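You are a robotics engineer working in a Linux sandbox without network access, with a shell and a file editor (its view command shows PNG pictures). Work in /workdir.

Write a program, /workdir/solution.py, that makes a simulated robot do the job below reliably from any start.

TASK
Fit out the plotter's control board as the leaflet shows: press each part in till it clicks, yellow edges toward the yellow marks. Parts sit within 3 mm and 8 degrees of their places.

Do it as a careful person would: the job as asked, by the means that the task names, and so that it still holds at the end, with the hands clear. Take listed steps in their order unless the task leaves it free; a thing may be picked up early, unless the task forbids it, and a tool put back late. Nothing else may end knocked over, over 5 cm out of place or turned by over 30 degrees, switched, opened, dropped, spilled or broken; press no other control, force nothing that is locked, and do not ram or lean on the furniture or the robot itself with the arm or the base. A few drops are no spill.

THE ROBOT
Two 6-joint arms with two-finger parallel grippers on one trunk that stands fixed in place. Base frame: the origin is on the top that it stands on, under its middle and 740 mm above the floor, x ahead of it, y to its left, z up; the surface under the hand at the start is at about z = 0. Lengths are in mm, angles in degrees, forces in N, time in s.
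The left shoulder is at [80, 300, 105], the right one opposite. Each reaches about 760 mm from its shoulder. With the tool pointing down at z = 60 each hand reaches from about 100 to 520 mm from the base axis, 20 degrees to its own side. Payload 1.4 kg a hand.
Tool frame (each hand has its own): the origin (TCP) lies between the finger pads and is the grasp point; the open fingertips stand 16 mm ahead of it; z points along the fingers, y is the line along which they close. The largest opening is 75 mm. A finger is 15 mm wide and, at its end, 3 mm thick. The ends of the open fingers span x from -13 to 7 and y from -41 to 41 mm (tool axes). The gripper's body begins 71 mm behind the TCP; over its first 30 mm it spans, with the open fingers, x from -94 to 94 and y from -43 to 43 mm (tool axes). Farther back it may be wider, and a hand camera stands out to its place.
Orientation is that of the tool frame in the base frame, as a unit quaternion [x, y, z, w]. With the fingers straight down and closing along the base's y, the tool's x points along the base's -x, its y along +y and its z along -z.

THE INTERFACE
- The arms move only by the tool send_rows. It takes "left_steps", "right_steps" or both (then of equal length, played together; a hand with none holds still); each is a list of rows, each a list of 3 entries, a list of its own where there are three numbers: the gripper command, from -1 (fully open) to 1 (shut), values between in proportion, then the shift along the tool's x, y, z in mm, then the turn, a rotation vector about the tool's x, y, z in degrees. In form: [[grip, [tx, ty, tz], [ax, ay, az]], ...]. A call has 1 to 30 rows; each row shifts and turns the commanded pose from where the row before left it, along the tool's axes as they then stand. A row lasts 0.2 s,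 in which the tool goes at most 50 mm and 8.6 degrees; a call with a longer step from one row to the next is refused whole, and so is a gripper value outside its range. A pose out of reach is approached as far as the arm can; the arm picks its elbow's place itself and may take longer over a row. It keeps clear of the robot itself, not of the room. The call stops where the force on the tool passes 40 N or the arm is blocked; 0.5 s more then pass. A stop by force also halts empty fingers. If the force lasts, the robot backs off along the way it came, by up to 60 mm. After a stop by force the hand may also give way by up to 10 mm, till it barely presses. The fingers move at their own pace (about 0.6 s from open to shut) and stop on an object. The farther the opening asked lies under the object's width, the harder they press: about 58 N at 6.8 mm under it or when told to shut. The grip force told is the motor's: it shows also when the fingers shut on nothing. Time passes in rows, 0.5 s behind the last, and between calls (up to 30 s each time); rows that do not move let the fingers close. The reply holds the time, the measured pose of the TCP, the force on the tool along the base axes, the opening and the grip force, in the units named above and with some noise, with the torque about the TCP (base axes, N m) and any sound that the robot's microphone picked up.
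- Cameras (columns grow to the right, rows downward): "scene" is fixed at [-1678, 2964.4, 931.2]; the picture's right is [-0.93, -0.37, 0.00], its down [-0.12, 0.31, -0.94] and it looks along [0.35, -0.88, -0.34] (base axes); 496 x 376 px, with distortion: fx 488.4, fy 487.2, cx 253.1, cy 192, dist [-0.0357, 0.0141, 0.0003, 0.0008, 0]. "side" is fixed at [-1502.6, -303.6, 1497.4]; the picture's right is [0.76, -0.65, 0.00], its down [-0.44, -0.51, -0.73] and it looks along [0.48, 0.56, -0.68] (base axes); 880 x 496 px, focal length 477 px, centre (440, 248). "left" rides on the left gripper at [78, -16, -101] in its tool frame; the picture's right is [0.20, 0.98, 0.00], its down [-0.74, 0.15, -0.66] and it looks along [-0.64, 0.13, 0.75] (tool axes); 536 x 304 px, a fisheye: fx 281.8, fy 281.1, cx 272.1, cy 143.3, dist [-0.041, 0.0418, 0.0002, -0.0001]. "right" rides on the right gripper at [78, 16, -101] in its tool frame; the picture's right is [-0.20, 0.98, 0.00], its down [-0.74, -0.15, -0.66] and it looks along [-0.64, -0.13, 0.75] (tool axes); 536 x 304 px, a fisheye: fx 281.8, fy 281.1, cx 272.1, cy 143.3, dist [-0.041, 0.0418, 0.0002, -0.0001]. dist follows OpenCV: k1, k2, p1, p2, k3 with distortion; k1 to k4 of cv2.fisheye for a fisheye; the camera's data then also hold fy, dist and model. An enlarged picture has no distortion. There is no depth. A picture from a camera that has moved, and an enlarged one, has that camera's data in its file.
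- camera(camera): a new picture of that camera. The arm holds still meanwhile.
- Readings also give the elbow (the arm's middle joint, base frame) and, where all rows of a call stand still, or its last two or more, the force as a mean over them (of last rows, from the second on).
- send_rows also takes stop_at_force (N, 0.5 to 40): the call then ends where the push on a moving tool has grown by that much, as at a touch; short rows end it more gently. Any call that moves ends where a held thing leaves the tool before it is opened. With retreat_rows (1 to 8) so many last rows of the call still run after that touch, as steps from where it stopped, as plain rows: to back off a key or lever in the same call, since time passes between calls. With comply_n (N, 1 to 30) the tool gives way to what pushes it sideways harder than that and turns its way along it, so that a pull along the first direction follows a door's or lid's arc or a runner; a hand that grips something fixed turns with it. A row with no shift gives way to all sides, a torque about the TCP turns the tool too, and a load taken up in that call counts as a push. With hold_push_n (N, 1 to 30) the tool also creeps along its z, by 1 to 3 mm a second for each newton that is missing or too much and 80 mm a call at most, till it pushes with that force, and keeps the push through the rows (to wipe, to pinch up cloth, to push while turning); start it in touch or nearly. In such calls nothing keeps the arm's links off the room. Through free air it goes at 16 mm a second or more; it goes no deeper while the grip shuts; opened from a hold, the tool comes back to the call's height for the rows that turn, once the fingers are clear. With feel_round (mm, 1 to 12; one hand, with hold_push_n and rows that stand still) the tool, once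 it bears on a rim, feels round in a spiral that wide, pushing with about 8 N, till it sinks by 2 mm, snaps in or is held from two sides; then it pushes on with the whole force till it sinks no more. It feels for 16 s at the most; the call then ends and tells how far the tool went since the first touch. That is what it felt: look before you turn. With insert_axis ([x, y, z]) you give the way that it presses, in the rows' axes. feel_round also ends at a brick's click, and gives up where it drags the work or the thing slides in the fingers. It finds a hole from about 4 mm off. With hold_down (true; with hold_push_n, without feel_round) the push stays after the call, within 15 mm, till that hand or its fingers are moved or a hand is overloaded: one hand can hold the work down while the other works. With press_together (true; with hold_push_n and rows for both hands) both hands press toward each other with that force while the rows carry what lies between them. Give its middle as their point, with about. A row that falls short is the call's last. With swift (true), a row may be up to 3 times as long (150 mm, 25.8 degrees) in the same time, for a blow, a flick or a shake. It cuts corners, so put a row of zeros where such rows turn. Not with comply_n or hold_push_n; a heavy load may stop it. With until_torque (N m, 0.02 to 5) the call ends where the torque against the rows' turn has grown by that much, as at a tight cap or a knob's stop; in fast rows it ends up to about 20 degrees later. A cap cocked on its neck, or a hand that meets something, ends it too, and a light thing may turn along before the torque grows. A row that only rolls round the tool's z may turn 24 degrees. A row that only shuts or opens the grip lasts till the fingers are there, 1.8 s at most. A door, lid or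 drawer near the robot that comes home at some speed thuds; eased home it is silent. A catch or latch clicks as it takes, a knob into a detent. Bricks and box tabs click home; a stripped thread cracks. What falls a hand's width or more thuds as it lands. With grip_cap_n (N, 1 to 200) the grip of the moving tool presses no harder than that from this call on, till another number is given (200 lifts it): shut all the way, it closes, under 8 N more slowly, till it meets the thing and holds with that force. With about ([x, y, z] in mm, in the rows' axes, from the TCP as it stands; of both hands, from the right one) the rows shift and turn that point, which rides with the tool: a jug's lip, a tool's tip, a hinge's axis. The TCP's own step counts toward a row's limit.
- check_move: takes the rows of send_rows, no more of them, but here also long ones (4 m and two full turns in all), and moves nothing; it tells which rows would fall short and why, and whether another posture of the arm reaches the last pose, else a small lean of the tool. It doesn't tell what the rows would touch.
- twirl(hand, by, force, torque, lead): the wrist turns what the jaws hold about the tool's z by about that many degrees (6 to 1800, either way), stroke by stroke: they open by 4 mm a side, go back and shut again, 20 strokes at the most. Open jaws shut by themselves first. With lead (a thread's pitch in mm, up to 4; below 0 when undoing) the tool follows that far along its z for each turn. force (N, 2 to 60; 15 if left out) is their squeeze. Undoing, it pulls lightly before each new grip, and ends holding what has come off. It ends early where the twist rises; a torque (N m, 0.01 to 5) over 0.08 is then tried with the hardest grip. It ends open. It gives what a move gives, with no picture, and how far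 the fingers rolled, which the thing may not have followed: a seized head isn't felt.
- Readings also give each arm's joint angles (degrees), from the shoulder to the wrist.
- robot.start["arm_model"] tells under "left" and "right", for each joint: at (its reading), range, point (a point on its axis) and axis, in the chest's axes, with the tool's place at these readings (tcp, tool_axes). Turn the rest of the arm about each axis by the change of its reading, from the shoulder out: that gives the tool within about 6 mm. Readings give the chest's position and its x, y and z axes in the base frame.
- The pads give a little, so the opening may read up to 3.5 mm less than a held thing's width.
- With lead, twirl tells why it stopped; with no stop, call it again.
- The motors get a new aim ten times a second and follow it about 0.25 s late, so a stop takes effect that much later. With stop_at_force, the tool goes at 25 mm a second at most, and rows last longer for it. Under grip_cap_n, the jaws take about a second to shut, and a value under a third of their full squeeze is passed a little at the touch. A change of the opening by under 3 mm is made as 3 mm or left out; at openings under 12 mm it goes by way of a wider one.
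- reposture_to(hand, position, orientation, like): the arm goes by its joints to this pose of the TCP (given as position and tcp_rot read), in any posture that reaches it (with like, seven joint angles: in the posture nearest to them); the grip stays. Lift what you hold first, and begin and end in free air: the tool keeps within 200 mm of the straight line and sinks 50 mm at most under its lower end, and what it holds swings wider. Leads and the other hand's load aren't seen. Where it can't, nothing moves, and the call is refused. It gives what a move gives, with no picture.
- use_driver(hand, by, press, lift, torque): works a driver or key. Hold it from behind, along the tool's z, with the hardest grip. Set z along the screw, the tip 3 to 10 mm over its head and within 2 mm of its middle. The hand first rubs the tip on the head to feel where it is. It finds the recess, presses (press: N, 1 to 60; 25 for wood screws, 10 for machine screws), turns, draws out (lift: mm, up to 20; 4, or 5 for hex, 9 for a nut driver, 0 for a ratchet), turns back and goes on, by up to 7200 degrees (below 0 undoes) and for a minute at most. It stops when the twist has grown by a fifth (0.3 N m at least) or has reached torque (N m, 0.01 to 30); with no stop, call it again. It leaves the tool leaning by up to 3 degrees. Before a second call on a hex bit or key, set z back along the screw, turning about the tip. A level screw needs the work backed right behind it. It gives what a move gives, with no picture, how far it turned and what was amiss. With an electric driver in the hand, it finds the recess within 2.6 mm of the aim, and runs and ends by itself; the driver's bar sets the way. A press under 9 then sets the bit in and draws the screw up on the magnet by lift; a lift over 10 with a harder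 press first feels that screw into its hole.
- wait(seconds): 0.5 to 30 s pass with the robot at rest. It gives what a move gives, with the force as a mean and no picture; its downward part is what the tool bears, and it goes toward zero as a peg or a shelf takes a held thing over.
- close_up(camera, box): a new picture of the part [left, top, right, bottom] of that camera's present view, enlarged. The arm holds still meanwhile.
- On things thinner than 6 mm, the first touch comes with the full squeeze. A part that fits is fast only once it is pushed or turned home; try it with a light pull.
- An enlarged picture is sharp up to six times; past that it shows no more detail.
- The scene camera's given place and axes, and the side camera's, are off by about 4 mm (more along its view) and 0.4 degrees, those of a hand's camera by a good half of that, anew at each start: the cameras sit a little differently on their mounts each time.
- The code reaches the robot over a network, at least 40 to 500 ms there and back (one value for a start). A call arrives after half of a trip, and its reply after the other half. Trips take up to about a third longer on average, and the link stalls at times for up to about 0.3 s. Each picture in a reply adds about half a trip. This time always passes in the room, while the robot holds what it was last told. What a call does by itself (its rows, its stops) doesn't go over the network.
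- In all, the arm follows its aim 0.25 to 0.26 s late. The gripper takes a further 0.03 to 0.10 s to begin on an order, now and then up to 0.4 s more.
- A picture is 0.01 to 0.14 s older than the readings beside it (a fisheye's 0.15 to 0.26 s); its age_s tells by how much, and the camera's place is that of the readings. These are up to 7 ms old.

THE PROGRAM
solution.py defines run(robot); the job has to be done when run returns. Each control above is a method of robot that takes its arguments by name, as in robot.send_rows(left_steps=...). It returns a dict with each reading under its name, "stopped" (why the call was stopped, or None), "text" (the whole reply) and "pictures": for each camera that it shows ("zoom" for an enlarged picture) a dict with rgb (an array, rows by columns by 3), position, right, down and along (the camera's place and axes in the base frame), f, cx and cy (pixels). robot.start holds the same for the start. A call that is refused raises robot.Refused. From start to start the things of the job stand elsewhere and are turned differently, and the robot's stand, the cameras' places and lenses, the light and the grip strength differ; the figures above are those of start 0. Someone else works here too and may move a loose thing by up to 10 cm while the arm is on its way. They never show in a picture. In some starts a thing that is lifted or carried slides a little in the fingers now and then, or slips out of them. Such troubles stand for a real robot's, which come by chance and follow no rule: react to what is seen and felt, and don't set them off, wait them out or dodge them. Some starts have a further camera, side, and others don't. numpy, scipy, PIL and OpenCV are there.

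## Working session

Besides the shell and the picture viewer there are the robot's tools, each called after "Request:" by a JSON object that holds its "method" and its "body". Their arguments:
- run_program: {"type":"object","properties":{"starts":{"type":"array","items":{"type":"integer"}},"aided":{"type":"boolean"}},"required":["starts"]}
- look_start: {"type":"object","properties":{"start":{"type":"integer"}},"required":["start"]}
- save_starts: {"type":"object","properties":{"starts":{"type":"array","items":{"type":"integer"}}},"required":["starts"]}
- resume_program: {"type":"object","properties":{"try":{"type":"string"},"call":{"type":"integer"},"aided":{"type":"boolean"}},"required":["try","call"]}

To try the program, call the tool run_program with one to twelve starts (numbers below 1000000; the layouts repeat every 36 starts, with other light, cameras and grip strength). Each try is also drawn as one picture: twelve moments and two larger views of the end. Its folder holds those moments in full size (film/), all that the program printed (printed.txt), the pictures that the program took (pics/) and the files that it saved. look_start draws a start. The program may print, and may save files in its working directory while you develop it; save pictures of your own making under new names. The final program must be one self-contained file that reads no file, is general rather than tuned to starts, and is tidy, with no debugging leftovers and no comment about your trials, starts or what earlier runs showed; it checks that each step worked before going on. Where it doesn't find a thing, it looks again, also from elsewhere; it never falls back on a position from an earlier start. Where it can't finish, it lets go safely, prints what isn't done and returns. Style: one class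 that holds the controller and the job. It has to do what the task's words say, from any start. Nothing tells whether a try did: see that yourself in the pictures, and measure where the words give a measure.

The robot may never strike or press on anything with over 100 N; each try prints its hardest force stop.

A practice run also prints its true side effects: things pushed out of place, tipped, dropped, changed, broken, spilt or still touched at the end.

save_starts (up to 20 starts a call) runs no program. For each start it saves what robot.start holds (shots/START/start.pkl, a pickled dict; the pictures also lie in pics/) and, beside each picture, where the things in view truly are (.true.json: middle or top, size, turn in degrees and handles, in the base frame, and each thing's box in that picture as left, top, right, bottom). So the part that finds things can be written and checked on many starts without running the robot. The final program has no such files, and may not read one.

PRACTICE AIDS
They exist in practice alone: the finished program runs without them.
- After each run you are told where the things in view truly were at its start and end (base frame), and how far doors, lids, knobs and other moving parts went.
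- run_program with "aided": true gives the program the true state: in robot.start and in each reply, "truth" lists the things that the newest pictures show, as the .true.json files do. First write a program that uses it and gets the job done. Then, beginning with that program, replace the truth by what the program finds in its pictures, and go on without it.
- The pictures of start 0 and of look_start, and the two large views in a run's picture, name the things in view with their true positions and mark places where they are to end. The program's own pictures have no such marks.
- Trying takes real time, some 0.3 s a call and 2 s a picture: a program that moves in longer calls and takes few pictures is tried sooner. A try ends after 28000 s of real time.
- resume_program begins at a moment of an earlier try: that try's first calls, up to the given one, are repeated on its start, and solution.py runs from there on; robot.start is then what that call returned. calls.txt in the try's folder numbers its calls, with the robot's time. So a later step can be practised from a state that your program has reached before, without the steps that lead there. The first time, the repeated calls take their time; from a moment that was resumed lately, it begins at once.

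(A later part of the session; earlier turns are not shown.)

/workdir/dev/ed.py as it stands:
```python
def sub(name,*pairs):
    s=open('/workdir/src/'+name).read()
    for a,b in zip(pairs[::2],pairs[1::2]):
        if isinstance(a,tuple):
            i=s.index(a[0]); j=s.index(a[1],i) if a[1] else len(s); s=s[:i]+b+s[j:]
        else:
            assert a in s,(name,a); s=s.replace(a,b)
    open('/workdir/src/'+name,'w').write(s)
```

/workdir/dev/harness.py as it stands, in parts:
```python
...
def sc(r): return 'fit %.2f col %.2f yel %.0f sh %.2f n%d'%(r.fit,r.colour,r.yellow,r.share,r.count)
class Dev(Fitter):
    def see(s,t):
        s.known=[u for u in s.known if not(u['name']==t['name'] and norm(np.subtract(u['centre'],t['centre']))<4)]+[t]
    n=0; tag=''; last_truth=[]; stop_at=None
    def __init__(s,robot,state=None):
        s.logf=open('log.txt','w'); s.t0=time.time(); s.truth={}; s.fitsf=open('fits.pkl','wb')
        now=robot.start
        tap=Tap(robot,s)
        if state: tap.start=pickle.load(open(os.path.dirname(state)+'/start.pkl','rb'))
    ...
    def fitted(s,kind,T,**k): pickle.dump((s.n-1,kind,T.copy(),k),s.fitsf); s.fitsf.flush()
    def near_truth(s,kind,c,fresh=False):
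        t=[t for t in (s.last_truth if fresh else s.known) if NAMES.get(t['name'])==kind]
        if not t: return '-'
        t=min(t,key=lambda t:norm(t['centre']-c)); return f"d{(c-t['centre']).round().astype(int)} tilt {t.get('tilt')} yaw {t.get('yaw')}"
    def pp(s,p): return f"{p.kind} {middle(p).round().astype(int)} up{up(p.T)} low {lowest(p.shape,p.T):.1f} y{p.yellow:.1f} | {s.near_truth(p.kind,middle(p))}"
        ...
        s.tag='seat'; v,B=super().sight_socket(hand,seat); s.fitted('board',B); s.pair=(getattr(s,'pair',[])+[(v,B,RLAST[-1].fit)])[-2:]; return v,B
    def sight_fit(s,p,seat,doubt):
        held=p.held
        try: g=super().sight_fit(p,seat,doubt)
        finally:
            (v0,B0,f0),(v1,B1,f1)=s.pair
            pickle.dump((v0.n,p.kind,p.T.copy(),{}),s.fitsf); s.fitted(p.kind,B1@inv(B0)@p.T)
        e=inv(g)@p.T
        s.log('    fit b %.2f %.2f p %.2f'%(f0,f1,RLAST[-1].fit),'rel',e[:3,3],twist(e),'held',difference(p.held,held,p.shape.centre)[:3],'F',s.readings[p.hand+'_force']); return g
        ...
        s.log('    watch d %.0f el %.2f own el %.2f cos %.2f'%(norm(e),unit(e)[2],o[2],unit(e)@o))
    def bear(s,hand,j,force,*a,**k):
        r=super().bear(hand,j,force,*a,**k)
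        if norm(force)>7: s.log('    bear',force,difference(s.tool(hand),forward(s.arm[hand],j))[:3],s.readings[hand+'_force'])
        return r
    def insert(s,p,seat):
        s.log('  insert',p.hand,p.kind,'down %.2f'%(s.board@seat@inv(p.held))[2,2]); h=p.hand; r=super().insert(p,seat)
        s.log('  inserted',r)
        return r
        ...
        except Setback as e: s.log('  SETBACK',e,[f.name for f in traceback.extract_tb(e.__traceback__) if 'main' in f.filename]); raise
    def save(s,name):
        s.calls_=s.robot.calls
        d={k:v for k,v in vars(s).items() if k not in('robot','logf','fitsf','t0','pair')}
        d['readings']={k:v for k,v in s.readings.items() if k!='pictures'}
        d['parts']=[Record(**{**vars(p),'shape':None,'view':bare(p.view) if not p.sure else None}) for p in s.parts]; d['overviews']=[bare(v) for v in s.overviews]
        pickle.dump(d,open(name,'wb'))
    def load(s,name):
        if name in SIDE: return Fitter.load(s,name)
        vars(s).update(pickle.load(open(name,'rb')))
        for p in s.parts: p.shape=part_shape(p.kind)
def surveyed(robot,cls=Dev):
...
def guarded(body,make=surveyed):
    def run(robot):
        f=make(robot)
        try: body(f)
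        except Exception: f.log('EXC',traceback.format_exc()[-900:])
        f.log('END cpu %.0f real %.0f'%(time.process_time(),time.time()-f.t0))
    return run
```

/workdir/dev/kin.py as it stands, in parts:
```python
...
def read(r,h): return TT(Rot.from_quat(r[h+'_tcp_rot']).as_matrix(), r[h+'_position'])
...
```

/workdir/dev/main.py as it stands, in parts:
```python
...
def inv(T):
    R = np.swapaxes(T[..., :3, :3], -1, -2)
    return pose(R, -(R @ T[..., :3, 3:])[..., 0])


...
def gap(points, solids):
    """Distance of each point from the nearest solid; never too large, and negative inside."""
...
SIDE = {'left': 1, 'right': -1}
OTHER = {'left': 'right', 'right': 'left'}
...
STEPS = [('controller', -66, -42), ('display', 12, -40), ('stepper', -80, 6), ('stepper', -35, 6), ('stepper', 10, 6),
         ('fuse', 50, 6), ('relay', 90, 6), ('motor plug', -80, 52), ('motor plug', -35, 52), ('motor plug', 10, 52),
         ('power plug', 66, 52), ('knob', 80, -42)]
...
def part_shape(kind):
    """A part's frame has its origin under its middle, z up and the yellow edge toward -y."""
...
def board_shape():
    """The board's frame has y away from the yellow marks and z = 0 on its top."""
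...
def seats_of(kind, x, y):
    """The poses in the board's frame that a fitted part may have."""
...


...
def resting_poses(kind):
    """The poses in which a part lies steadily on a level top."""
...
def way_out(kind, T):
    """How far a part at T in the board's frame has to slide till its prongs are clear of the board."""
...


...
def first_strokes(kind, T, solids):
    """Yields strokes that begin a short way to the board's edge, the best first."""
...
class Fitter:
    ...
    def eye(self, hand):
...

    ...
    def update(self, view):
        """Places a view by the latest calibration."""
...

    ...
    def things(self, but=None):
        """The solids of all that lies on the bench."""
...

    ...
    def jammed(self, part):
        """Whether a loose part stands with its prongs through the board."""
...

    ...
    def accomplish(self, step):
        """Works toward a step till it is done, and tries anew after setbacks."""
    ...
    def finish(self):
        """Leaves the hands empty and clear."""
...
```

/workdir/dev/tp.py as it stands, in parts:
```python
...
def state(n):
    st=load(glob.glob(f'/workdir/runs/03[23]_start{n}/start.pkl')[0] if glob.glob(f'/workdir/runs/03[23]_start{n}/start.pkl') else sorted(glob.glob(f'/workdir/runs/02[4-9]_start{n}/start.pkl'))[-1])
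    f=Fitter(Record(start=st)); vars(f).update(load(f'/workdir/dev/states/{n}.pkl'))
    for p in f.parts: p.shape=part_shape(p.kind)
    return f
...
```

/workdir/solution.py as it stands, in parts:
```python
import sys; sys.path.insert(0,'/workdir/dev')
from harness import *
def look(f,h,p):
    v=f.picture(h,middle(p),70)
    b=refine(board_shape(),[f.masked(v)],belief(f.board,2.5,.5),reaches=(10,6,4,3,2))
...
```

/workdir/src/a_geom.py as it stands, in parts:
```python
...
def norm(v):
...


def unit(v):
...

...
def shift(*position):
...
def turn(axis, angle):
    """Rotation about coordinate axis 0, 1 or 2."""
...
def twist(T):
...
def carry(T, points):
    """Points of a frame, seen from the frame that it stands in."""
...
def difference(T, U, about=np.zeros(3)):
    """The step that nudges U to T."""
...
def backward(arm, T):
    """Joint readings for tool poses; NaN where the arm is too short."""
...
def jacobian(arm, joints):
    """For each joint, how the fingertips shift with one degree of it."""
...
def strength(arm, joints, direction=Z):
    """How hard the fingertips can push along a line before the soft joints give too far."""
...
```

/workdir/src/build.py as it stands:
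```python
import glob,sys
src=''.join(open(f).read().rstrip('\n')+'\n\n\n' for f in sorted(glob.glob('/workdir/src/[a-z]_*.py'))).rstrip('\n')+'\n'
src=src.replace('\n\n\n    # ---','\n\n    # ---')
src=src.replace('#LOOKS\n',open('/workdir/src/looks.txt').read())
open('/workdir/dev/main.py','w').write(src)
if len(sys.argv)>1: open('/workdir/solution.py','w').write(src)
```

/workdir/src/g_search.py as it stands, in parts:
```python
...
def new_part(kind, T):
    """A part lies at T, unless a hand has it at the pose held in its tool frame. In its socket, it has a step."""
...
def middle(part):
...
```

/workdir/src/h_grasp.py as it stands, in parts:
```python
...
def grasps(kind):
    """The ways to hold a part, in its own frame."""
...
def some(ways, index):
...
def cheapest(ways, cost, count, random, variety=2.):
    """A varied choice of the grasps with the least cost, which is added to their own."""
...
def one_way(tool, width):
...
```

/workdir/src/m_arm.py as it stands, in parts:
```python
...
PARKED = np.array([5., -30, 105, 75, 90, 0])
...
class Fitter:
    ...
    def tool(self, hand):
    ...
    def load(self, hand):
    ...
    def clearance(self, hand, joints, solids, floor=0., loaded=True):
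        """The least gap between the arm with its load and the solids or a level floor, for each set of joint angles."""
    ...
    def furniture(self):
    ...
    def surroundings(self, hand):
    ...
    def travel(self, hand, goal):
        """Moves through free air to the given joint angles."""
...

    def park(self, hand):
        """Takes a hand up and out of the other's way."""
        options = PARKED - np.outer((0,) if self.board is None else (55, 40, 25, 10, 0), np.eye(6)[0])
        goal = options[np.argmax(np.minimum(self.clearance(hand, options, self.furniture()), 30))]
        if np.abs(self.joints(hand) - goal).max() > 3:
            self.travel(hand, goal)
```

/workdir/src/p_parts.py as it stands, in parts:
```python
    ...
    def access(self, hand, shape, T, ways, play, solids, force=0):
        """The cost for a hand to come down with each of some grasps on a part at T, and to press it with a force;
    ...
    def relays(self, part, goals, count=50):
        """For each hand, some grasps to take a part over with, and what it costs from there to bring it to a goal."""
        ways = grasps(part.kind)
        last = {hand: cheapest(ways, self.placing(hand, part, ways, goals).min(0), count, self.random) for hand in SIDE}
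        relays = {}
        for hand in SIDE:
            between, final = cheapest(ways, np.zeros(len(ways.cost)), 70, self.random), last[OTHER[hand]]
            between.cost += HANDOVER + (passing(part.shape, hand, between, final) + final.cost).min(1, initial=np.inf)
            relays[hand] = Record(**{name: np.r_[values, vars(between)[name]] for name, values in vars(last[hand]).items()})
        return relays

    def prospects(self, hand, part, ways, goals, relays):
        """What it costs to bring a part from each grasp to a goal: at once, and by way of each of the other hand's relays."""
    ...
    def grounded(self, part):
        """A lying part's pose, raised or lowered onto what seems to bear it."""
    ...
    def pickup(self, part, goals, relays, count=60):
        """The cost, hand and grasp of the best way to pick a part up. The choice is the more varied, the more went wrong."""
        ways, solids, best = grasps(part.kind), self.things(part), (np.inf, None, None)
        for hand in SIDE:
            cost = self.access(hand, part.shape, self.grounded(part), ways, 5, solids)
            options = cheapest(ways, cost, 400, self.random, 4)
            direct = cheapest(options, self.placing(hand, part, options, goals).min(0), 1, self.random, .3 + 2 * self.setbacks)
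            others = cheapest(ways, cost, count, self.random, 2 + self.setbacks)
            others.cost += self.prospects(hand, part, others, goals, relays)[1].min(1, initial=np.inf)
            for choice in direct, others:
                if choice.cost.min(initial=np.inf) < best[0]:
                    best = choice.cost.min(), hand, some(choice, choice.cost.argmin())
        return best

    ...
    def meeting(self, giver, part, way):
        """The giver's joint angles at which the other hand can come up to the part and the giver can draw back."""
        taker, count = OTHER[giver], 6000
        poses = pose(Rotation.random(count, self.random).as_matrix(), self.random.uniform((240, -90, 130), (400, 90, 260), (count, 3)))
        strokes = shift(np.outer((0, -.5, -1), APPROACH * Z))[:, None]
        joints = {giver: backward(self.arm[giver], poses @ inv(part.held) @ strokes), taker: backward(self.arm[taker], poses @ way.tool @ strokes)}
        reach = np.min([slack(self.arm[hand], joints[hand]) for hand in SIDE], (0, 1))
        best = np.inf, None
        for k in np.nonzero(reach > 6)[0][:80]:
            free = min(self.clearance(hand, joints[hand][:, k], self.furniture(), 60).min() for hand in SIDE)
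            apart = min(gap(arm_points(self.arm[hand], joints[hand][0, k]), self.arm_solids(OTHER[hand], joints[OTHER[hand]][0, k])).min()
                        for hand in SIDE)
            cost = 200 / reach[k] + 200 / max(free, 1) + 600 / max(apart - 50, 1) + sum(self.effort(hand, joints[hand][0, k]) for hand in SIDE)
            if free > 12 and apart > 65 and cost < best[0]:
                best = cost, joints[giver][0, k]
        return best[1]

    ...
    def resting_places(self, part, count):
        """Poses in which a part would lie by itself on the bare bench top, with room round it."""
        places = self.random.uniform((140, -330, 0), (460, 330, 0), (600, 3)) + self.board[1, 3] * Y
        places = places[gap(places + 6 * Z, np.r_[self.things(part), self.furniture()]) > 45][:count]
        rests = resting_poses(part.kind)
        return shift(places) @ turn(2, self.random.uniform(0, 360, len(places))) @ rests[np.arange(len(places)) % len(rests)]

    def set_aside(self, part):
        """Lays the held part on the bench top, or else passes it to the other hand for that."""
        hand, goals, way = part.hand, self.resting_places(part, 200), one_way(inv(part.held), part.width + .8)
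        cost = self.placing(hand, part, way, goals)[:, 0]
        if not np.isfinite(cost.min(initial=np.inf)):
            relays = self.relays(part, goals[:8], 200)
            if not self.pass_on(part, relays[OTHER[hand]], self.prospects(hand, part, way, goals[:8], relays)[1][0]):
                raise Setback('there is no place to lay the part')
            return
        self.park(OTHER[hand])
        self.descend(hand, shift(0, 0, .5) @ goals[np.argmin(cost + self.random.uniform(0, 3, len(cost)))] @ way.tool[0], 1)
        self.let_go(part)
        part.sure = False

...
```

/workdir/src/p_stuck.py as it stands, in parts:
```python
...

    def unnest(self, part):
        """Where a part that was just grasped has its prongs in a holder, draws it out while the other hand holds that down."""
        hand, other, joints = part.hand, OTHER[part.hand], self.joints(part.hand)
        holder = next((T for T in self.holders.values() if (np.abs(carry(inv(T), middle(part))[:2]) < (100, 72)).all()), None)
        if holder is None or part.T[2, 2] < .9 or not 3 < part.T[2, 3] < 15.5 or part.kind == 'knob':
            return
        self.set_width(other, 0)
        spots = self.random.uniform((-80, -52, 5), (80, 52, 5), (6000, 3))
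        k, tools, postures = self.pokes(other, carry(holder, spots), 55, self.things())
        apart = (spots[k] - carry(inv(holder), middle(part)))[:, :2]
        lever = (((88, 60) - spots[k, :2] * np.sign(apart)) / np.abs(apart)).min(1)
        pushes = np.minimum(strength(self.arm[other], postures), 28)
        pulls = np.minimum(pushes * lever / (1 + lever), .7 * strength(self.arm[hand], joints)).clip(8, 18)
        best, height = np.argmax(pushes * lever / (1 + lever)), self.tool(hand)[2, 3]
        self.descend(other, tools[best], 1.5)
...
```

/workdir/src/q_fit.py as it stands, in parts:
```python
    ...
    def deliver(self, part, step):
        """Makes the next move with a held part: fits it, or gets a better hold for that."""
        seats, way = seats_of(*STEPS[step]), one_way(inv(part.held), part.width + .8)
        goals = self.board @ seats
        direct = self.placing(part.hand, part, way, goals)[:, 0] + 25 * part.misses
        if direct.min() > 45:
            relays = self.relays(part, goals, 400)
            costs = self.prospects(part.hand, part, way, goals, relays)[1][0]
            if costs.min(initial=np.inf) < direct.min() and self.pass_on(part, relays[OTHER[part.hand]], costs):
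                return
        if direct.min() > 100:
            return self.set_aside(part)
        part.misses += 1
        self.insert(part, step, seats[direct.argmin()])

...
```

```bash
cd /workdir; python3 - <<'E'
s=open('dev/harness.py').read()
a=s.index("    def sight_fit("); b=s.index("    def bear(")
s=s[:a]+'''    def sight_fit(s,p,seat,hands,doubt=1):
        held=p.held; s.pair=[]
        try: g=super().sight_fit(p,seat,hands,doubt)
        finally:
            if s.pair:
                (v0,B0,f0),(v1,B1,f1)=s.pair[0],s.pair[-1]
                pickle.dump((v0.n,p.kind,p.T.copy(),{}),s.fitsf); s.fitted(p.kind,B1@inv(B0)@p.T)
        e=inv(g)@p.T
        s.log('    fit b %.2f %.2f p %.2f'%(f0,f1,max(r.fit for r in RLAST[-1:])),'rel',e[:3,3],twist(e),'held',difference(p.held,held,p.shape.centre)[:3],'F',s.readings[p.hand+'_force']); return g
    def watch(s,p,T):
        r=super().watch(p,T); c=carry(T,p.shape.centre); e=s.eye(OTHER[p.hand])[:3,3]-c; o=unit(carry(T@inv(p.held),s.mount[p.hand][:3,3])-c)
        s.log('    watch',len(r),'d %.0f el %.2f own el %.2f cos %.2f'%(norm(e),unit(e)[2],o[2],unit(e)@o)); return r
    def wait(s,t):
        super().wait(t); s.log('      wait',[(s.width(h),round(s.tool(h)[2,3],1),s.readings[h+'_force'][2]) for h in SIDE])
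        if time.time()-s.t0>s.limit: raise TimeUp
    def sight_jam(s,h,p):
        s.tag='jam'
        try: B,T=super().sight_jam(h,p)
        finally: s.fitted(p.kind,LAST[-1].T)
        s.log('  jam',p.kind,T[:2,3],'%.0f out %.1f'%(twist(T)[2],way_out(p.kind,T)),sc(LAST[-1]),s.near_truth(p.kind,middle(p),True)); return B,T
    def stroke_grip(s,k):
        r=super().stroke_grip(k); s.log('    stroke',k.line[:2,1],'brace %.1f back %.1f'%(k.brace,k.back),r and (r[0],round(r[2],1))); return r
    def shove(s,p): s.log('  shove',s.pp(p)); super().shove(p)
    def push_home(s,p,h): s.log('  push_home %.1f'%h); super().push_home(p,h)
    def pokes(s,h,*a): r=super().pokes(h,*a); s.log('    pokes',h,len(r[0])); return r
    def confirm(s,p):
        try: super().confirm(p)
        finally: s.fitted(p.kind,LAST[-1].T); s.log('  confirm',p.step,p.clicked,sc(LAST[-1]),s.near_truth(p.kind,middle(p),True))
'''+s[b:]
a=s.index("    def insert("); b=s.index("    def save(")
s=s[:a]+'''    def insert(s,p,step,seat):
        T=s.board@seat@inv(p.held); s.log('  insert',p.hand,p.kind,'down %.2f str %.0f'%(T[2,2],strength(s.arm[p.hand],backward(s.arm[p.hand],T)))); super().insert(p,step,seat)
    limit=1e9; patience=99
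    def advance(s,step):
        if time.time()-s.t0>s.limit: raise TimeUp
        if s.setbacks>s.patience: raise GiveUp
        s.save(f'state{s.robot.calls:04d}.pkl'); s.log('STEP',step,STEPS[step][0],'cpu %.0f real %.0f'%(time.process_time(),time.time()-s.t0))
        try: super().advance(step)
        except (Setback,ValueError,s.robot.Refused) as e: s.log('  SETBACK',repr(e)[:110],[f.name for f in traceback.extract_tb(e.__traceback__) if 'main' in f.filename][1:]); raise
    def recover(s):
        try: super().recover()
        except (Setback,ValueError,s.robot.Refused) as e: s.log('  SETBACK in recover',repr(e)[:110],[f.name for f in traceback.extract_tb(e.__traceback__) if 'main' in f.filename]); raise
'''+s[b:]
s=s.replace("class Dev(Fitter):","class TimeUp(Exception): pass\nclass GiveUp(Exception): pass\nclass Dev(Fitter):")
s=s.replace("for p in s.parts: p.shape=part_shape(p.kind)","for p in s.parts: vars(p).update({**vars(new_part(p.kind,p.T)),**vars(p),'shape':part_shape(p.kind)})")
s=s.replace("        except Exception: f.log(","        except TimeUp: f.log('TIME UP')\n        except Exception: f.log(")
s+='''def steps(f,which=range(12),limit=2400,patience=5):
    f.limit,f.patience=limit,patience
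    for step in which:
        try: f.accomplish(step)
        except GiveUp:
            f.log('GAVE UP',step); f.finish()
            f.parts=[p for p in f.parts if not(p.step is None and f.jammed(p))]
    f.finish(); f.log('DONE',sorted(p.step for p in f.parts if p.step is not None))
'''
open('dev/harness.py','w').write(s)
s=open('dev/tp.py').read().replace("for p in f.parts: p.shape=part_shape(p.kind)","for p in f.parts: vars(p).update({**vars(new_part(p.kind,p.T)),**vars(p),'shape':part_shape(p.kind)})")
open('dev/tp.py','w').write(s)
open('solution.py','w').write('''import sys; sys.path.insert(0,'/workdir/dev')
from harness import *
run=guarded(lambda f:steps(f,limit=2000))
''')
E
cat > dev/dry.py <<'E'
# dry run of the job logic on a fake robot: perfect motion, no pictures
from tp import *
import traceback
class Dry(Fitter):
    def log(s,*a): s.out.append(' '.join(map(str,a)))
    def joints(s,h): return s.q[h] if hasattr(s,'q') else super().joints(h)
    def width(s,h): return s.w[h] if hasattr(s,'w') else super().width(h)
    def anchor(s,h): s.unsure.discard(h)
    def send(s,h,stops,*a,**k): return True
    def follow(s,h,stops,speed=0): s.q[h]=np.array(stops[-1])
    def settle(s,*a): pass
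    def bear(s,h,j,F,*a):
        jacobian(s.arm[h],j)@F
        if F[2]<-10: s.clicked=True
        if F[2]>7: s.q[h]=backward(s.arm[h],shift(0,0,12)@s.tool(h))
        return True
    def set_width(s,h,w): s.w[h]=w if not hasattr(s,'hold') else s.w[h]
    def wait(s,t): pass
    def track(s,*a): pass
    def inspect(s,h,p,*a): p.T=s.tool(h)@p.held; return True
    def clasp(s,h,p,way): s.w[h]=way.width-.8; super_=Fitter.clasp; s.hold=1; super_(s,h,p,way); del s.hold; s.log('clasp',h[0])
    def sight_socket(s,h,seat): return None,s.board
    def sight_fit(s,p,seat,hands,d=1): p.T=s.tool(p.hand)@p.held; return s.board@seat
    def watch(s,*a):
        r=super().watch(*a)
        if len(r)<2: s.log('SOLO')
        return r
    def confirm(s,p):
        if p.step in (2,11): s.push_home(p,1)
    def ease(s,p):
        T=inv(s.board)@p.T; T=shift(*T[:2,3],0)@turn(2,twist(T)[2]); k=next(first_strokes(p.kind,T,board_shape().solids)); s.log('ease',s.stroke_grip(k) is not None); p.T=s.resting_places(p,1)[0]
    def shove(s,p): s.log('SHOVE',middle(p).round()); super().shove(p); s.log(middle(p).round())
    def set_aside(s,p): s.log('ASIDE'); super().set_aside(p)
    def pokes(s,*a): r=super().pokes(*a); s.log('pk',len(r[0])); return r
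    def recover(s): pass
    def search(s,*a): pass
    def advance(s,step):
        try: super().advance(step)
        except (Setback,ValueError) as e: s.log('SETBACK',repr(e),[f.name for f in traceback.extract_tb(e.__traceback__) if 'main' in f.filename][1:]); s.setbacks+=5; raise
for n in map(int,sys.argv[1:]):
    f=state(n); q={h:f.joints(h) for h in SIDE}; f.__class__=Dry; f.q=q; f.w={h:75. for h in SIDE}; f.robot=Record(Refused=KeyError); t=time.time(); L=[]
    for step in range(12):
        f.out=[]
        try: f.accomplish(step)
        except Setback: f.out.append('FAILED'); f.finish()
        o=' '.join(f.out).replace('clasp ','')
        L.append(f'{step}:{o[:330]}')
    print(n,' | '.join(L),'%.0fs'%(time.time()-t),flush=True)
E
cd dev; (timeout 560 python3 dry.py 6 9 12 > /tmp/j1 2>&1 &  timeout 560 python3 dry.py 5 18 15 > /tmp/j2 2>&1; wait); cat /tmp/j1 /tmp/j2
```

```text
6 0:l | 1:l | 2:l r pk 189 pk 1 | 3:l r | 4:l r | 5:l r | 6:r l | 7:r l | 8:r l | 9:r l | 10:r l | 11:r pk 142 pk 153 30s
9 0:r | 1:r | 2:l r pk 31 pk 179 | 3:l r | 4:SHOVE [367. -44.  13.] pk 68 pk 34 [319. -45.  13.] SHOVE [319. -45.  13.] pk 58 pk 35 [365. -38.  13.] l r | 5:r ASIDE SETBACK Setback('there is no place to lay the part') ['deliver', 'set_aside'] ASIDE SETBACK Setback('there is no place to lay the part') ['deliver', 'set_aside'] l r | 6:r l r | 7:r l | 8:r l | 9:r l | 10:r l r | 11:r pk 216 42s
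12 0:l SETBACK Setback('there is no room for the fingers') ['fetch', 'take', 'unnest', 'pokes'] l SETBACK Setback('there is no room for the fingers') ['fetch', 'take', 'unnest', 'pokes'] l SETBACK Setback('there is no room for the fingers') ['fetch', 'take', 'unnest', 'pokes'] l SETBACK Setback('there is no room for the fingers') ['f | 1:l | 2:r l pk 194 | 3:l r | 4:l r | 5:l r | 6:r l | 7:r l | 8:r l | 9:r l | 10:r l | 11:r l pk 182 pk 50 34s
5 0:ease True r pk 5 | 1:r | 2:r l pk 33 pk 149 | 3:l r | 4:r l | 5:r l r | 6:r l r | 7:l r | 8:r l | 9:r l r | 10:r ASIDE r | 11:r pk 194 37s
18 0:ease True l | 1:r | 2:l r pk 116 pk 94 | 3:l r | 4:r l | 5:l r | 6:r l | 7:r l | 8:l r | 9:l r | 10:SHOVE [ 122. -362.    9.] pk 8 [ 113. -403.    9.] r l | 11:r pk 14 pk 194 32s
15 0:ease True r ASIDE SETBACK Setback('there is no place to lay the part') ['deliver', 'set_aside'] ASIDE l r | 1:SETBACK Setback('there is no free way for the arm') ['fetch', 'take', 'park', 'travel', 'route'] SETBACK Setback('there is no free way for the arm') ['fetch', 'take', 'park', 'travel', 'route'] SETBACK Setback('there is no free way for the arm') ['fetch', 'take', 'park', 'travel', 'route'] SETBACK Setback('there is no free way f | 2:r l pk 199 | 3:l r | 4:l r | 5:l r | 6:r l | 7:r l | 8:r l | 9:l r | 10:r l | 11:r l pk 174 pk 74 41s
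```

```bash
cd /workdir/dev; cat > /tmp/d1.py <<'E'
import sys; sys.path.insert(0,'/workdir/dev'); sys.argv=sys.argv[:1]
from dry import *
def mk(n):
    f=state(n); q={h:f.joints(h) for h in SIDE}; f.__class__=Dry; f.q=q; f.w={h:75. for h in SIDE}; f.robot=Record(Refused=KeyError); f.out=[]; return f
for n in (12,11,7,10,19):
    f=mk(n); p=[p for p in f.parts for H in f.holders.values() if (abs(carry(inv(H),middle(p))[:2])<(100,72)).all() and p.T[2,2]>.9][0]
    H=min(f.holders.values(),key=lambda H:norm(H[:3,3]-middle(p))); h='right' if middle(p)[1]>0 else 'left'; W=grasps(p.kind)
    o=[int(np.isfinite(f.access(g,p.shape,p.T,W,5,f.things(p))).sum()) for g in (OTHER[h],h)]
    pts=carry(H,f.random.uniform((-80,-52,5),(80,52,5),(6000,3))); f.w[h]=0; f.q[OTHER[h]]=PARKED
    for lean in (55,75):
        try: k,t,j=f.pokes(h,pts,lean,f.things()); o+=[len(k),strength(f.arm[h],j).max().round()]
        except Setback: o.append(0)
    print(n,p.kind,middle(p).round(),'holder',H[:2,3].round(),o)
f=mk(15)
try: f.accomplish(0); f.advance(1)
except Setback as e:
    for h in SIDE: print(h,f.q[h].round(),f.tool(h)[:3,3].round(),f.clearance(h,f.q[h][None],f.surroundings(h),55),f.clearance(h,f.q[h][None],f.furniture(),55))
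f=mk(9); p=[p for p in f.parts if p.kind=='fuse'][0]; goals=f.board@seats_of(*STEPS[5]); print(resting_poses('fuse')[:,2].round(2).tolist())
for i in range(3):
    c,h,w=f.pickup(p,goals,f.relays(p,goals,60)); 
    if not h: print('none'); continue
    p.hand,p.held=h,inv(w.tool); rel=f.relays(p,goals,400); cs=f.prospects(h,p,one_way(w.tool,w.width),goals,rel)[1][0]
    print(round(c),np.isfinite(cs).sum(),np.sort(cs)[:2].round(),[f.meeting(h,p,some(rel[OTHER[h]],k)) is not None for k in np.argsort(cs)[:4]]); p.hand=None
E
python3 /tmp/d1.py
```

```text
12 controller [233. 334.  22.] holder [217. 413.] [430, 15, 0, 0]
11 controller [369. 201.  16.] holder [352. 285.] [193, 24, 13, np.float64(16.0), 16, np.float64(18.0)]
7 controller [250. 213.  20.] holder [260. 145.] [230, 69, 146, np.float64(35.0), 101, np.float64(35.0)]
10 relay [ 318. -276.   23.] holder [ 310. -219.] [765, 38, 70, np.float64(25.0), 49, np.float64(29.0)]
19 display [304. -57.  19.] holder [ 311. -113.] [277, 121, 104, np.float64(35.0), 88, np.float64(35.0)]
left [-28. -15. 124.  83.  50. -99.] [245. 313. 113.] [10.8] [40.8]
right [  78.   63.   29.   84.  121. -106.] [286. 198.  79.] [10.1] [10.1]
[[0.0, 1.0, 0.06, 1.54], [0.0, -1.0, 0.06, 1.54]]
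73 13 [45. 45.] [True, True, False, True]
73 12 [45. 45.] [True, True, True, True]
73 13 [45. 45.] [True, True, True, True]
```

```bash
cd /workdir/dev; python3 - <<'E'
from ed import sub
sub('m_arm.py',('    def park',None),'''    def parking(self, hand):
        options = PARKED - np.outer((0,) if self.board is None else (55, 40, 25, 10, 0), np.eye(6)[0])
        return options[np.argmax(np.minimum(self.clearance(hand, options, self.furniture(), loaded=False), 30))]

    def park(self, hand):
        """Takes a hand up and out of the other's way. Where that other hand bars the way, it goes first."""
        if np.abs(self.joints(hand) - self.parking(hand)).max() > 3:
            try:
                self.travel(hand, self.parking(hand))
            except Setback:
                if not self.load(OTHER[hand]):
                    self.travel(OTHER[hand], self.parking(OTHER[hand]))
                self.travel(hand, self.parking(hand))
''')
sub('p_parts.py',"between, final = cheapest(ways, np.zeros(len(ways.cost)), 70, self.random), last[OTHER[hand]]","between, final = cheapest(ways, 0, min(count, 150), self.random), some(last[OTHER[hand]], slice(100))",
"OTHER[giver], 6000","OTHER[giver], 15000",
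"        places = self.random.uniform((140, -330, 0), (460, 330, 0), (600, 3))","        places = self.random.uniform((140, -330, 2), (460, 330, 2), (600, 3))",
"gap(places + 6 * Z,","gap(places + 4 * Z,","shift(0, 0, .5) @ goals[np.argmin","shift(-Z) @ goals[np.argmin",
"""best = grasps(part.kind), self.things(part), (np.inf, None, None)
        for hand in SIDE:
            cost = self.access(hand, part.shape, self.grounded(part), ways, 5, solids)
""","""best = grasps(part.kind), self.things(part), (np.inf, None, None)
        holder = self.holder_of(part)
        for hand in SIDE:
            cost = self.access(hand, part.shape, self.grounded(part), ways, 5, solids)
            if holder is not None:
                cost += 2 * max(norm((holder - self.arm[OTHER[hand]].base)[:2, 3]) - 640, 0)
""")
sub('q_fit.py',"self.relays(part, goals, 400)","self.relays(part, goals, 800)")
sub('p_stuck.py',('    def unnest','        self.set_width(other, 0)'),'''    def holder_of(self, part):
        """The pose of the holder that an upright part has its prongs in, if any."""
        if part.T[2, 2] > .9 and 3 < part.T[2, 3] < 15.5 and part.kind != 'knob':
            return next((T for T in self.holders.values() if (np.abs(carry(inv(T), middle(part))[:2]) < (100, 72)).all()), None)

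    def unnest(self, part):
        """Where a part that was just grasped has its prongs in a holder, draws it out while the other hand holds that down."""
        hand, other, joints, holder = part.hand, OTHER[part.hand], self.joints(part.hand), self.holder_of(part)
        if holder is None:
            return
''')
E
python3 ../src/build.py; (timeout 560 python3 dry.py 12 11 9 0 > /tmp/j1 2>&1 &  timeout 560 python3 dry.py 15 7 16 13 > /tmp/j2 2>&1; wait); cat /tmp/j1 /tmp/j2 | cut -c1-420
```

```text
12 0:r pk 7 l | 1:l | 2:r l pk 208 | 3:l r | 4:l r | 5:l r | 6:r l | 7:r l | 8:r l | 9:r l | 10:r l | 11:r l pk 187 pk 46 32s
11 0:ease True l SETBACK Setback('there is no room for the fingers') ['fetch', 'take', 'unnest', 'pokes'] l SETBACK Setback('there is no room for the fingers') ['fetch', 'take', 'unnest', 'pokes'] l SETBACK Setback('there is no room for the fingers') ['fetch', 'take', 'unnest', 'pokes'] l SETBACK Setback('there is no room for the fin | 1:l | 2:r l pk 174 pk 21 | 3:l r | 4:l ASIDE l r | 5:l r l | 6:r l | 7:r l | 8:r l
9 0:r | 1:r | 2:l r pk 21 pk 180 | 3:l r | 4:SHOVE [367. -44.  13.] pk 55 pk 39 [339. -44.  13.] SHOVE [339. -44.  13.] pk 58 pk 37 [370. -43.  13.] SHOVE [370. -43.  13.] pk 80 pk 50 [335. -38.  13.] l r | 5:r l | 6:r l r | 7:r l | 8:r l | 9:r l | 10:r l r | 11:r pk 218 44s
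0 0:ease True l | 1:l | 2:r l pk 169 pk 12 | 3:l r | 4:l r | 5:l r | 6:r l | 7:r l | 8:r l | 9:r l | 10:r l | 11:l r pk 78 pk 179 31s
15 0:ease True r ASIDE SETBACK Setback('there is no place to lay the part') ['deliver', 'set_aside'] l | 1:l | 2:r l pk 206 | 3:l r | 4:l r | 5:l r | 6:r l | 7:r l | 8:r l | 9:l r | 10:r l | 11:r l pk 183 pk 69 40s
7 0:ease True l pk 13 | 1:r | 2:l r pk 118 pk 111 | 3:r l | 4:l r | 5:l r | 6:r l | 7:r l | 8:r l | 9:r l | 10:r | 11:l r pk 4 pk 174 28s
16 0:l | 1:r | 2:r l pk 204 pk 70 | 3:r l | 4:r l | 5:l r | 6:r l | 7:r l | 8:l r | 9:r l | 10:r l | 11:r pk 88 pk 195 29s
13 0:ease True l | 1:l | 2:r l pk 216 pk 8 | 3:l r | 4:l r | 5:l r | 6:r l | 7:r l | 8:r l | 9:l r | 10:r l | 11:l pk 174 pk 160 28s
```

```bash
cd /workdir; sed -i 's/\[:2, 3\]) - 640, 0)/[:2, 3]) - 610, 0)/' src/p_parts.py; python3 src/build.py
```

```text
(no output)
```

Request:
{"method": "run_program", "body": {"starts": [4,6,9,16,12,13,0,7], "aided": true}}

```text
start 4: the program ran to its end; ended at 1690 s after 1708 calls; force stops 0; side effects: none; picture: runs/036_start4/film.png
truly, at the start (base frame, mm): stepper driver module middle [505.0, 343.0, 13.0], turned 175.0 degrees; stepper driver module middle [232.0, 411.0, 12.0], turned -67.0 degrees; stepper driver module middle [406.0, 450.0, 13.0], turned 31.0 degrees; purple fuse middle [275.0, 546.0, 7.0], turned -80.0 degrees; relay middle [508.0, 182.0, 8.0], turned 128.0 degrees; motor plug middle [446.0, 121.0, 7.0], turned -108.0 degrees; motor plug middle [509.0, 22.0, 7.0], turned 54.0 degrees; motor plug middle [460.0, 34.0, 7.0], turned 170.0 degrees; power plug middle [495.0, 110.0, 6.0], turned 151.0 degrees; menu knob middle [455.0, 234.0, 9.0], turned -16.0 degrees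; parts holder middle [255.0, 467.0, 8.0], turned -108.0 degrees; leaflet middle [664.0, 245.0, 133.0], turned -90.0 degrees; parts holder middle [315.0, -40.0, 8.0], turned -90.0 degrees
truly, at the end (base frame, mm): display module middle [285.0, 218.0, 29.0], turned -90.0 degrees; stepper driver module middle [329.0, 220.0, 36.0], turned -90.0 degrees; stepper driver module middle [331.0, 310.0, 33.0], turned -90.0 degrees; stepper driver module middle [329.0, 265.0, 36.0], turned -90.0 degrees; purple fuse middle [275.0, 546.0, 7.0], turned -80.0 degrees; relay middle [508.0, 182.0, 8.0], turned 128.0 degrees; motor plug middle [446.0, 121.0, 7.0], turned -108.0 degrees; motor plug middle [509.0, 22.0, 7.0], turned 54.0 degrees; motor plug middle [460.0, 34.0, 7.0], turned 170.0 degrees; power plug middle [495.0, 110.0, 6.0], turned 151.0 degrees; menu knob middle [455.0, 234.0, 9.0], turned -16.0 degrees; parts holder middle [315.0, -40.0, 8.0], turned -90.0 degrees; parts holder middle [255.0, 467.0, 8.0], turned -108.0 degrees; leaflet middle [664.0, 245.0, 133.0], turned -90.0 degrees

start 6: the program ran to its end; ended at 695 s after 573 calls; force stops 0; side effects: board driver0 is still touched; picture: runs/036_start6/film.png
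truly, at the start (base frame, mm): controller module middle [445.0, 289.0, 9.0], turned -9.0 degrees; display module middle [191.0, 188.0, 8.0], turned 149.0 degrees; stepper driver module middle [167.0, 344.0, 13.0], turned 122.0 degrees; stepper driver module middle [264.0, 403.0, 12.0], turned -97.0 degrees; stepper driver module middle [435.0, 462.0, 13.0], turned 73.0 degrees; purple fuse middle [492.0, 125.0, 2.0], turned 142.0 degrees; relay middle [470.0, -282.0, 8.0], turned 27.0 degrees; motor plug middle [375.0, -145.0, 7.0], turned 30.0 degrees; motor plug middle [571.0, -199.0, 7.0], turned 71.0 degrees; power plug middle [321.0, -166.0, 7.0], turned 44.0 degrees; menu knob middle [443.0, -154.0, 9.0], turned 158.0 degrees; parts holder middle [315.0, 350.0, 8.0], turned -90.0 degrees; parts holder middle [237.0, -182.0, 8.0], turned -57.0 degrees; leaflet middle [638.0, 81.0, 133.0], turned -88.0 degrees
truly, at the end (base frame, mm): controller module middle [283.0, 146.0, 30.0], turned -90.0 degrees; display module middle [285.0, 68.0, 29.0], turned -90.0 degrees; stepper driver module middle [335.0, 121.0, 44.0], turned -90.0 degrees; stepper driver module middle [264.0, 403.0, 12.0], turned -97.0 degrees; stepper driver module middle [331.0, 160.0, 33.0], turned -90.0 degrees; purple fuse middle [492.0, 125.0, 2.0], turned 142.0 degrees; relay middle [470.0, -282.0, 8.0], turned 27.0 degrees; motor plug middle [375.0, -145.0, 7.0], turned 30.0 degrees; motor plug middle [571.0, -199.0, 7.0], turned 71.0 degrees; menu knob middle [443.0, -154.0, 9.0], turned 158.0 degrees; parts holder middle [315.0, 350.0, 8.0], turned -90.0 degrees; leaflet middle [638.0, 81.0, 133.0], turned -88.0 degrees; parts holder middle [237.0, -182.0, 8.0], turned -57.0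 degrees
  r = _umath_linalg.det(a, signature=signature)

start 9: the program ran to its end; ended at 1781 s after 1569 calls; force stops 0; side effects: none; picture: runs/036_start9/film.png
truly, at the start (base frame, mm): display module middle [504.0, -308.0, 8.0], turned 10.0 degrees; stepper driver module middle [374.0, -47.0, 12.0], turned -6.0 degrees; stepper driver module middle [458.0, -77.0, 13.0], turned -136.0 degrees; stepper driver module middle [434.0, 95.0, 13.0], turned -121.0 degrees; purple fuse middle [396.0, 6.0, 2.0], turned -1.0 degrees; relay middle [338.0, -387.0, 16.0], turned -112.0 degrees; motor plug middle [452.0, -428.0, 7.0], turned -120.0 degrees; motor plug middle [302.0, -355.0, 12.0], turned 147.0 degrees; motor plug middle [399.0, -304.0, 8.0], turned -12.0 degrees; power plug middle [481.0, -180.0, 6.0], turned -153.0 degrees; menu knob middle [174.0, -489.0, 9.0], turned 10.0 degrees; parts holder middle [300.0, -407.0, 8.0], turned -97.0 degrees; parts holder middle [315.0, 100.0, 8.0], turned -90.0 degrees; leaflet middle [644.0, -116.0, 133.0], turned -92.0 degrees
truly, at the end (base frame, mm): controller module middle [283.0, -104.0, 30.0], turned -90.0 degrees; display module middle [285.0, -182.0, 29.0], turned -90.0 degrees; stepper driver module middle [331.0, -180.0, 33.0], turned -90.0 degrees; stepper driver module middle [331.0, -135.0, 34.0], turned -90.0 degrees; stepper driver module middle [331.0, -89.0, 34.0], turned -90.0 degrees; purple fuse middle [331.0, -220.0, 30.0], turned -90.0 degrees; relay middle [331.0, -260.0, 36.0], turned -90.0 degrees; motor plug middle [377.0, -90.0, 31.0], turned -90.0 degrees; motor plug middle [302.0, -355.0, 12.0], turned 147.0 degrees; motor plug middle [399.0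, -304.0, 8.0], turned -12.0 degrees; power plug middle [481.0, -180.0, 6.0], turned -153.0 degrees; parts holder middle [315.0, 100.0, 8.0], turned -90.0 degrees

start 16: the program ran to its end; ended at 1931 s after 1626 calls; force stops 0; side effects: board screen0 is still touched; picture: runs/036_start16/film.png
truly, at the start (base frame, mm): display module middle [463.0, -147.0, 8.0], turned 114.0 degrees; stepper driver module middle [440.0, 21.0, 13.0], turned 64.0 degrees; relay middle [424.0, -69.0, 8.0], turned 152.0 degrees; motor plug middle [336.0, -155.0, 8.0], turned -31.0 degrees; power plug middle [332.0, -430.0, 6.0], turned -178.0 degrees; menu knob middle [417.0, -246.0, 9.0], turned -168.0 degrees; parts holder middle [265.0, -290.0, 8.0], turned -90.0 degrees; parts holder middle [265.0, 250.0, 8.0], turned -90.0 degrees; leaflet middle [603.0, -44.0, 133.0], turned -88.0 degrees
truly, at the end (base frame, mm): controller module middle [233.0, 46.0, 30.0], turned -90.0 degrees; display module middle [236.0, -31.0, 62.0], turned -90.0 degrees; stepper driver module middle [113.0, -63.0, 13.0], turned 55.0 degrees; stepper driver module middle [440.0, 21.0, 13.0], turned 64.0 degrees; stepper driver module middle [107.0, -17.0, 13.0], turned 146.0 degrees; purple fuse middle [241.0, 118.0, 2.0], turned 119.0 degrees; relay middle [424.0, -69.0, 8.0], turned 152.0 degrees; motor plug middle [184.0, -79.0, 10.0], turned -178.0 degrees; motor plug middle [336.0, -155.0, 8.0], turned -31.0 degrees; parts holder middle [265.0, 250.0, 8.0], turned -90.0 degrees; parts holder middle [265.0, -290.0, 8.0], turned -90.0 degrees; leaflet middle [603.0, -44.0, 133.0], turned -88.0 degrees

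start 12: the program ran to its end; ended at 1924 s after 1373 calls; force stops 0; side effects: none; picture: runs/036_start12/film.png
truly, at the start (base frame, mm): controller module middle [225.0, 332.0, 19.0], turned -107.0 degrees; display module middle [432.0, -24.0, 8.0], turned 125.0 degrees; stepper driver module middle [379.0, 319.0, 13.0], turned -10.0 degrees; purple fuse middle [419.0, 324.0, 2.0], turned 169.0 degrees; relay middle [413.0, -199.0, 13.0], turned -4.0 degrees; motor plug middle [315.0, -5.0, 12.0], turned -36.0 degrees; parts holder middle [350.0, -163.0, 8.0], turned -87.0 degrees; parts holder middle [209.0, 410.0, 8.0], turned -107.0 degrees; leaflet middle [651.0, 119.0, 133.0], turned -94.0 degrees
truly, at the end (base frame, mm): display module middle [285.0, 118.0, 29.0], turned -90.0 degrees; stepper driver module middle [331.0, 165.0, 33.0], turned -90.0 degrees; stepper driver module middle [331.0, 120.0, 33.0], turned -90.0 degrees; purple fuse middle [331.0, 80.0, 30.0], turned 90.0 degrees; relay middle [331.0, 40.0, 36.0], turned -91.0 degrees; motor plug middle [377.0, 165.0, 31.0], turned -91.0 degrees; motor plug middle [125.0, -210.0, 7.0], turned 77.0 degrees; motor plug middle [377.0, 210.0, 31.0], turned -90.0 degrees; power plug middle [377.0, 64.0, 31.0], turned -90.0 degrees; menu knob middle [283.0, 50.0, 35.0], turned -132.0 degrees; parts holder middle [209.0, 411.0, 8.0], turned -107.0 degrees; parts holder middle [350.0, -163.0, 8.0], turned -87.0 degrees

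start 13: the program ran to its end; ended at 1677 s after 989 calls; force stops 1, the hardest at 40 N; side effects: none; picture: runs/036_start13/film.png
truly, at the start (base frame, mm): controller module middle [152.0, 469.0, 9.0], turned 110.0 degrees; stepper driver module middle [250.0, 468.0, 13.0], turned -90.0 degrees; stepper driver module middle [458.0, 242.0, 13.0], turned -106.0 degrees; relay middle [264.0, -259.0, 12.0], turned -175.0 degrees; motor plug middle [330.0, -31.0, 21.0], turned 21.0 degrees; menu knob middle [379.0, 186.0, 9.0], turned -148.0 degrees; parts holder middle [265.0, 350.0, 8.0], turned -90.0 degrees; parts holder middle [322.0, -175.0, 8.0], turned -85.0 degrees; leaflet middle [590.0, -18.0, 133.0], turned -95.0 degrees
truly, at the end (base frame, mm): controller module middle [233.0, 146.0, 30.0], turned -90.0 degrees; stepper driver module middle [281.0, 115.0, 33.0], turned -90.0 degrees; stepper driver module middle [281.0, 70.0, 33.0], turned -89.0 degrees; purple fuse middle [434.0, -86.0, 9.0], turned 68.0 degrees; relay middle [264.0, -259.0, 12.0], turned -175.0 degrees; menu knob middle [379.0, 186.0, 9.0], turned -148.0 degrees; parts holder middle [265.0, 350.0, 8.0], turned -90.0 degrees; parts holder middle [322.0, -175.0, 8.0], turned -85.0 degrees

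start 0: the program ran to its end; ended at 2102 s after 1453 calls; force stops 0; side effects: board power0 is still touched; picture: runs/036_start0/film.png
truly, at the start (base frame, mm): controller module middle [492.0, 237.0, 9.0], turned 74.0 degrees; display module middle [405.0, 40.0, 19.0], turned -113.0 degrees; stepper driver module middle [389.0, 356.0, 12.0], turned -61.0 degrees; stepper driver module middle [440.0, 201.0, 13.0], turned 96.0 degrees; purple fuse middle [273.0, 173.0, 2.0], turned -68.0 degrees; relay middle [482.0, -123.0, 8.0], turned 90.0 degrees; motor plug middle [363.0, -248.0, 12.0], turned 179.0 degrees; motor plug middle [505.0, -215.0, 7.0], turned -147.0 degrees; motor plug middle [224.0, -257.0, 7.0], turned 29.0 degrees; parts holder middle [341.0, 334.0, 8.0], turned -96.0 degrees; parts holder middle [334.0, -214.0, 8.0], turned -92.0 degrees; leaflet middle [658.0, 79.0, 133.0], turned -91.0 degrees
truly, at the end (base frame, mm): controller module middle [283.0, 96.0, 30.0], turned -91.0 degrees; display module middle [285.0, 18.0, 29.0], turned -90.0 degrees; stepper driver module middle [331.0, 65.0, 33.0], turned -90.0 degrees; stepper driver module middle [331.0, 110.0, 33.0], turned -90.0 degrees; stepper driver module middle [331.0, 20.0, 33.0], turned -90.0 degrees; purple fuse middle [331.0, -20.0, 30.0], turned -90.0 degrees; relay middle [331.0, -60.0, 36.0], turned -91.0 degrees; motor plug middle [377.0, 65.0, 31.0], turned -90.0 degrees; motor plug middle [377.0, 20.0, 31.0], turned -90.0 degrees; motor plug middle [377.0, 110.0, 31.0], turned -90.0 degrees; power plug middle [383.0, 1.0, 221.0], turned -126.0 degrees; menu knob middle [137.0, 65.0, 9.0], turned 102.0 degrees; parts holder middle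 [334.0, -214.0, 8.0], turned -92.0 degrees; leaflet middle [658.0, 79.0, 133.0], turned -91.0 degrees; parts holder middle [341.0, 334.0, 8.0], turned -96.0 degrees

start 7: the program ran to its end; ended at 2655 s after 1456 calls; force stops 0; side effects: board brain0 is still touched; picture: runs/036_start7/film.png
truly, at the start (base frame, mm): controller module middle [245.0, 208.0, 14.0], turned -54.0 degrees; display module middle [243.0, -263.0, 8.0], turned 77.0 degrees; stepper driver module middle [409.0, 23.0, 13.0], turned 4.0 degrees; stepper driver module middle [437.0, -35.0, 13.0], turned 42.0 degrees; stepper driver module middle [23.0, 83.0, 13.0], turned -148.0 degrees; purple fuse middle [484.0, 212.0, 2.0], turned -12.0 degrees; relay middle [462.0, -166.0, 8.0], turned 135.0 degrees; motor plug middle [412.0, -352.0, 7.0], turned -22.0 degrees; motor plug middle [337.0, -255.0, 9.0], turned 118.0 degrees; motor plug middle [419.0, -253.0, 7.0], turned 54.0 degrees; power plug middle [341.0, -136.0, 21.0], turned 161.0 degrees; menu knob middle [410.0, -180.0, 9.0], turned -57.0 degrees; parts holder middle [265.0, -390.0, 8.0], turned -90.0 degrees; leaflet middle [602.0, -213.0, 133.0], turned -91.0 degrees; parts holder middle [251.0, 142.0, 8.0], turned -90.0 degrees
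truly, at the end (base frame, mm): controller module middle [179.0, 444.0, 195.0], turned 49.0 degrees; display module middle [243.0, -263.0, 8.0], turned 77.0 degrees; stepper driver module middle [409.0, 23.0, 13.0], turned 4.0 degrees; stepper driver module middle [437.0, -35.0, 13.0], turned 42.0 degrees; stepper driver module middle [23.0, 83.0, 13.0], turned -148.0 degrees; purple fuse middle [484.0, 212.0, 2.0], turned -12.0 degrees; relay middle [462.0, -166.0, 8.0], turned 135.0 degrees; motor plug middle [412.0, -352.0, 7.0], turned -22.0 degrees; motor plug middle [419.0, -253.0, 7.0], turned 54.0 degrees; parts holder middle [252.0, 144.0, 8.0], turned -90.0 degrees; parts holder middle [265.0, -390.0, 8.0], turned -90.0 degrees
```

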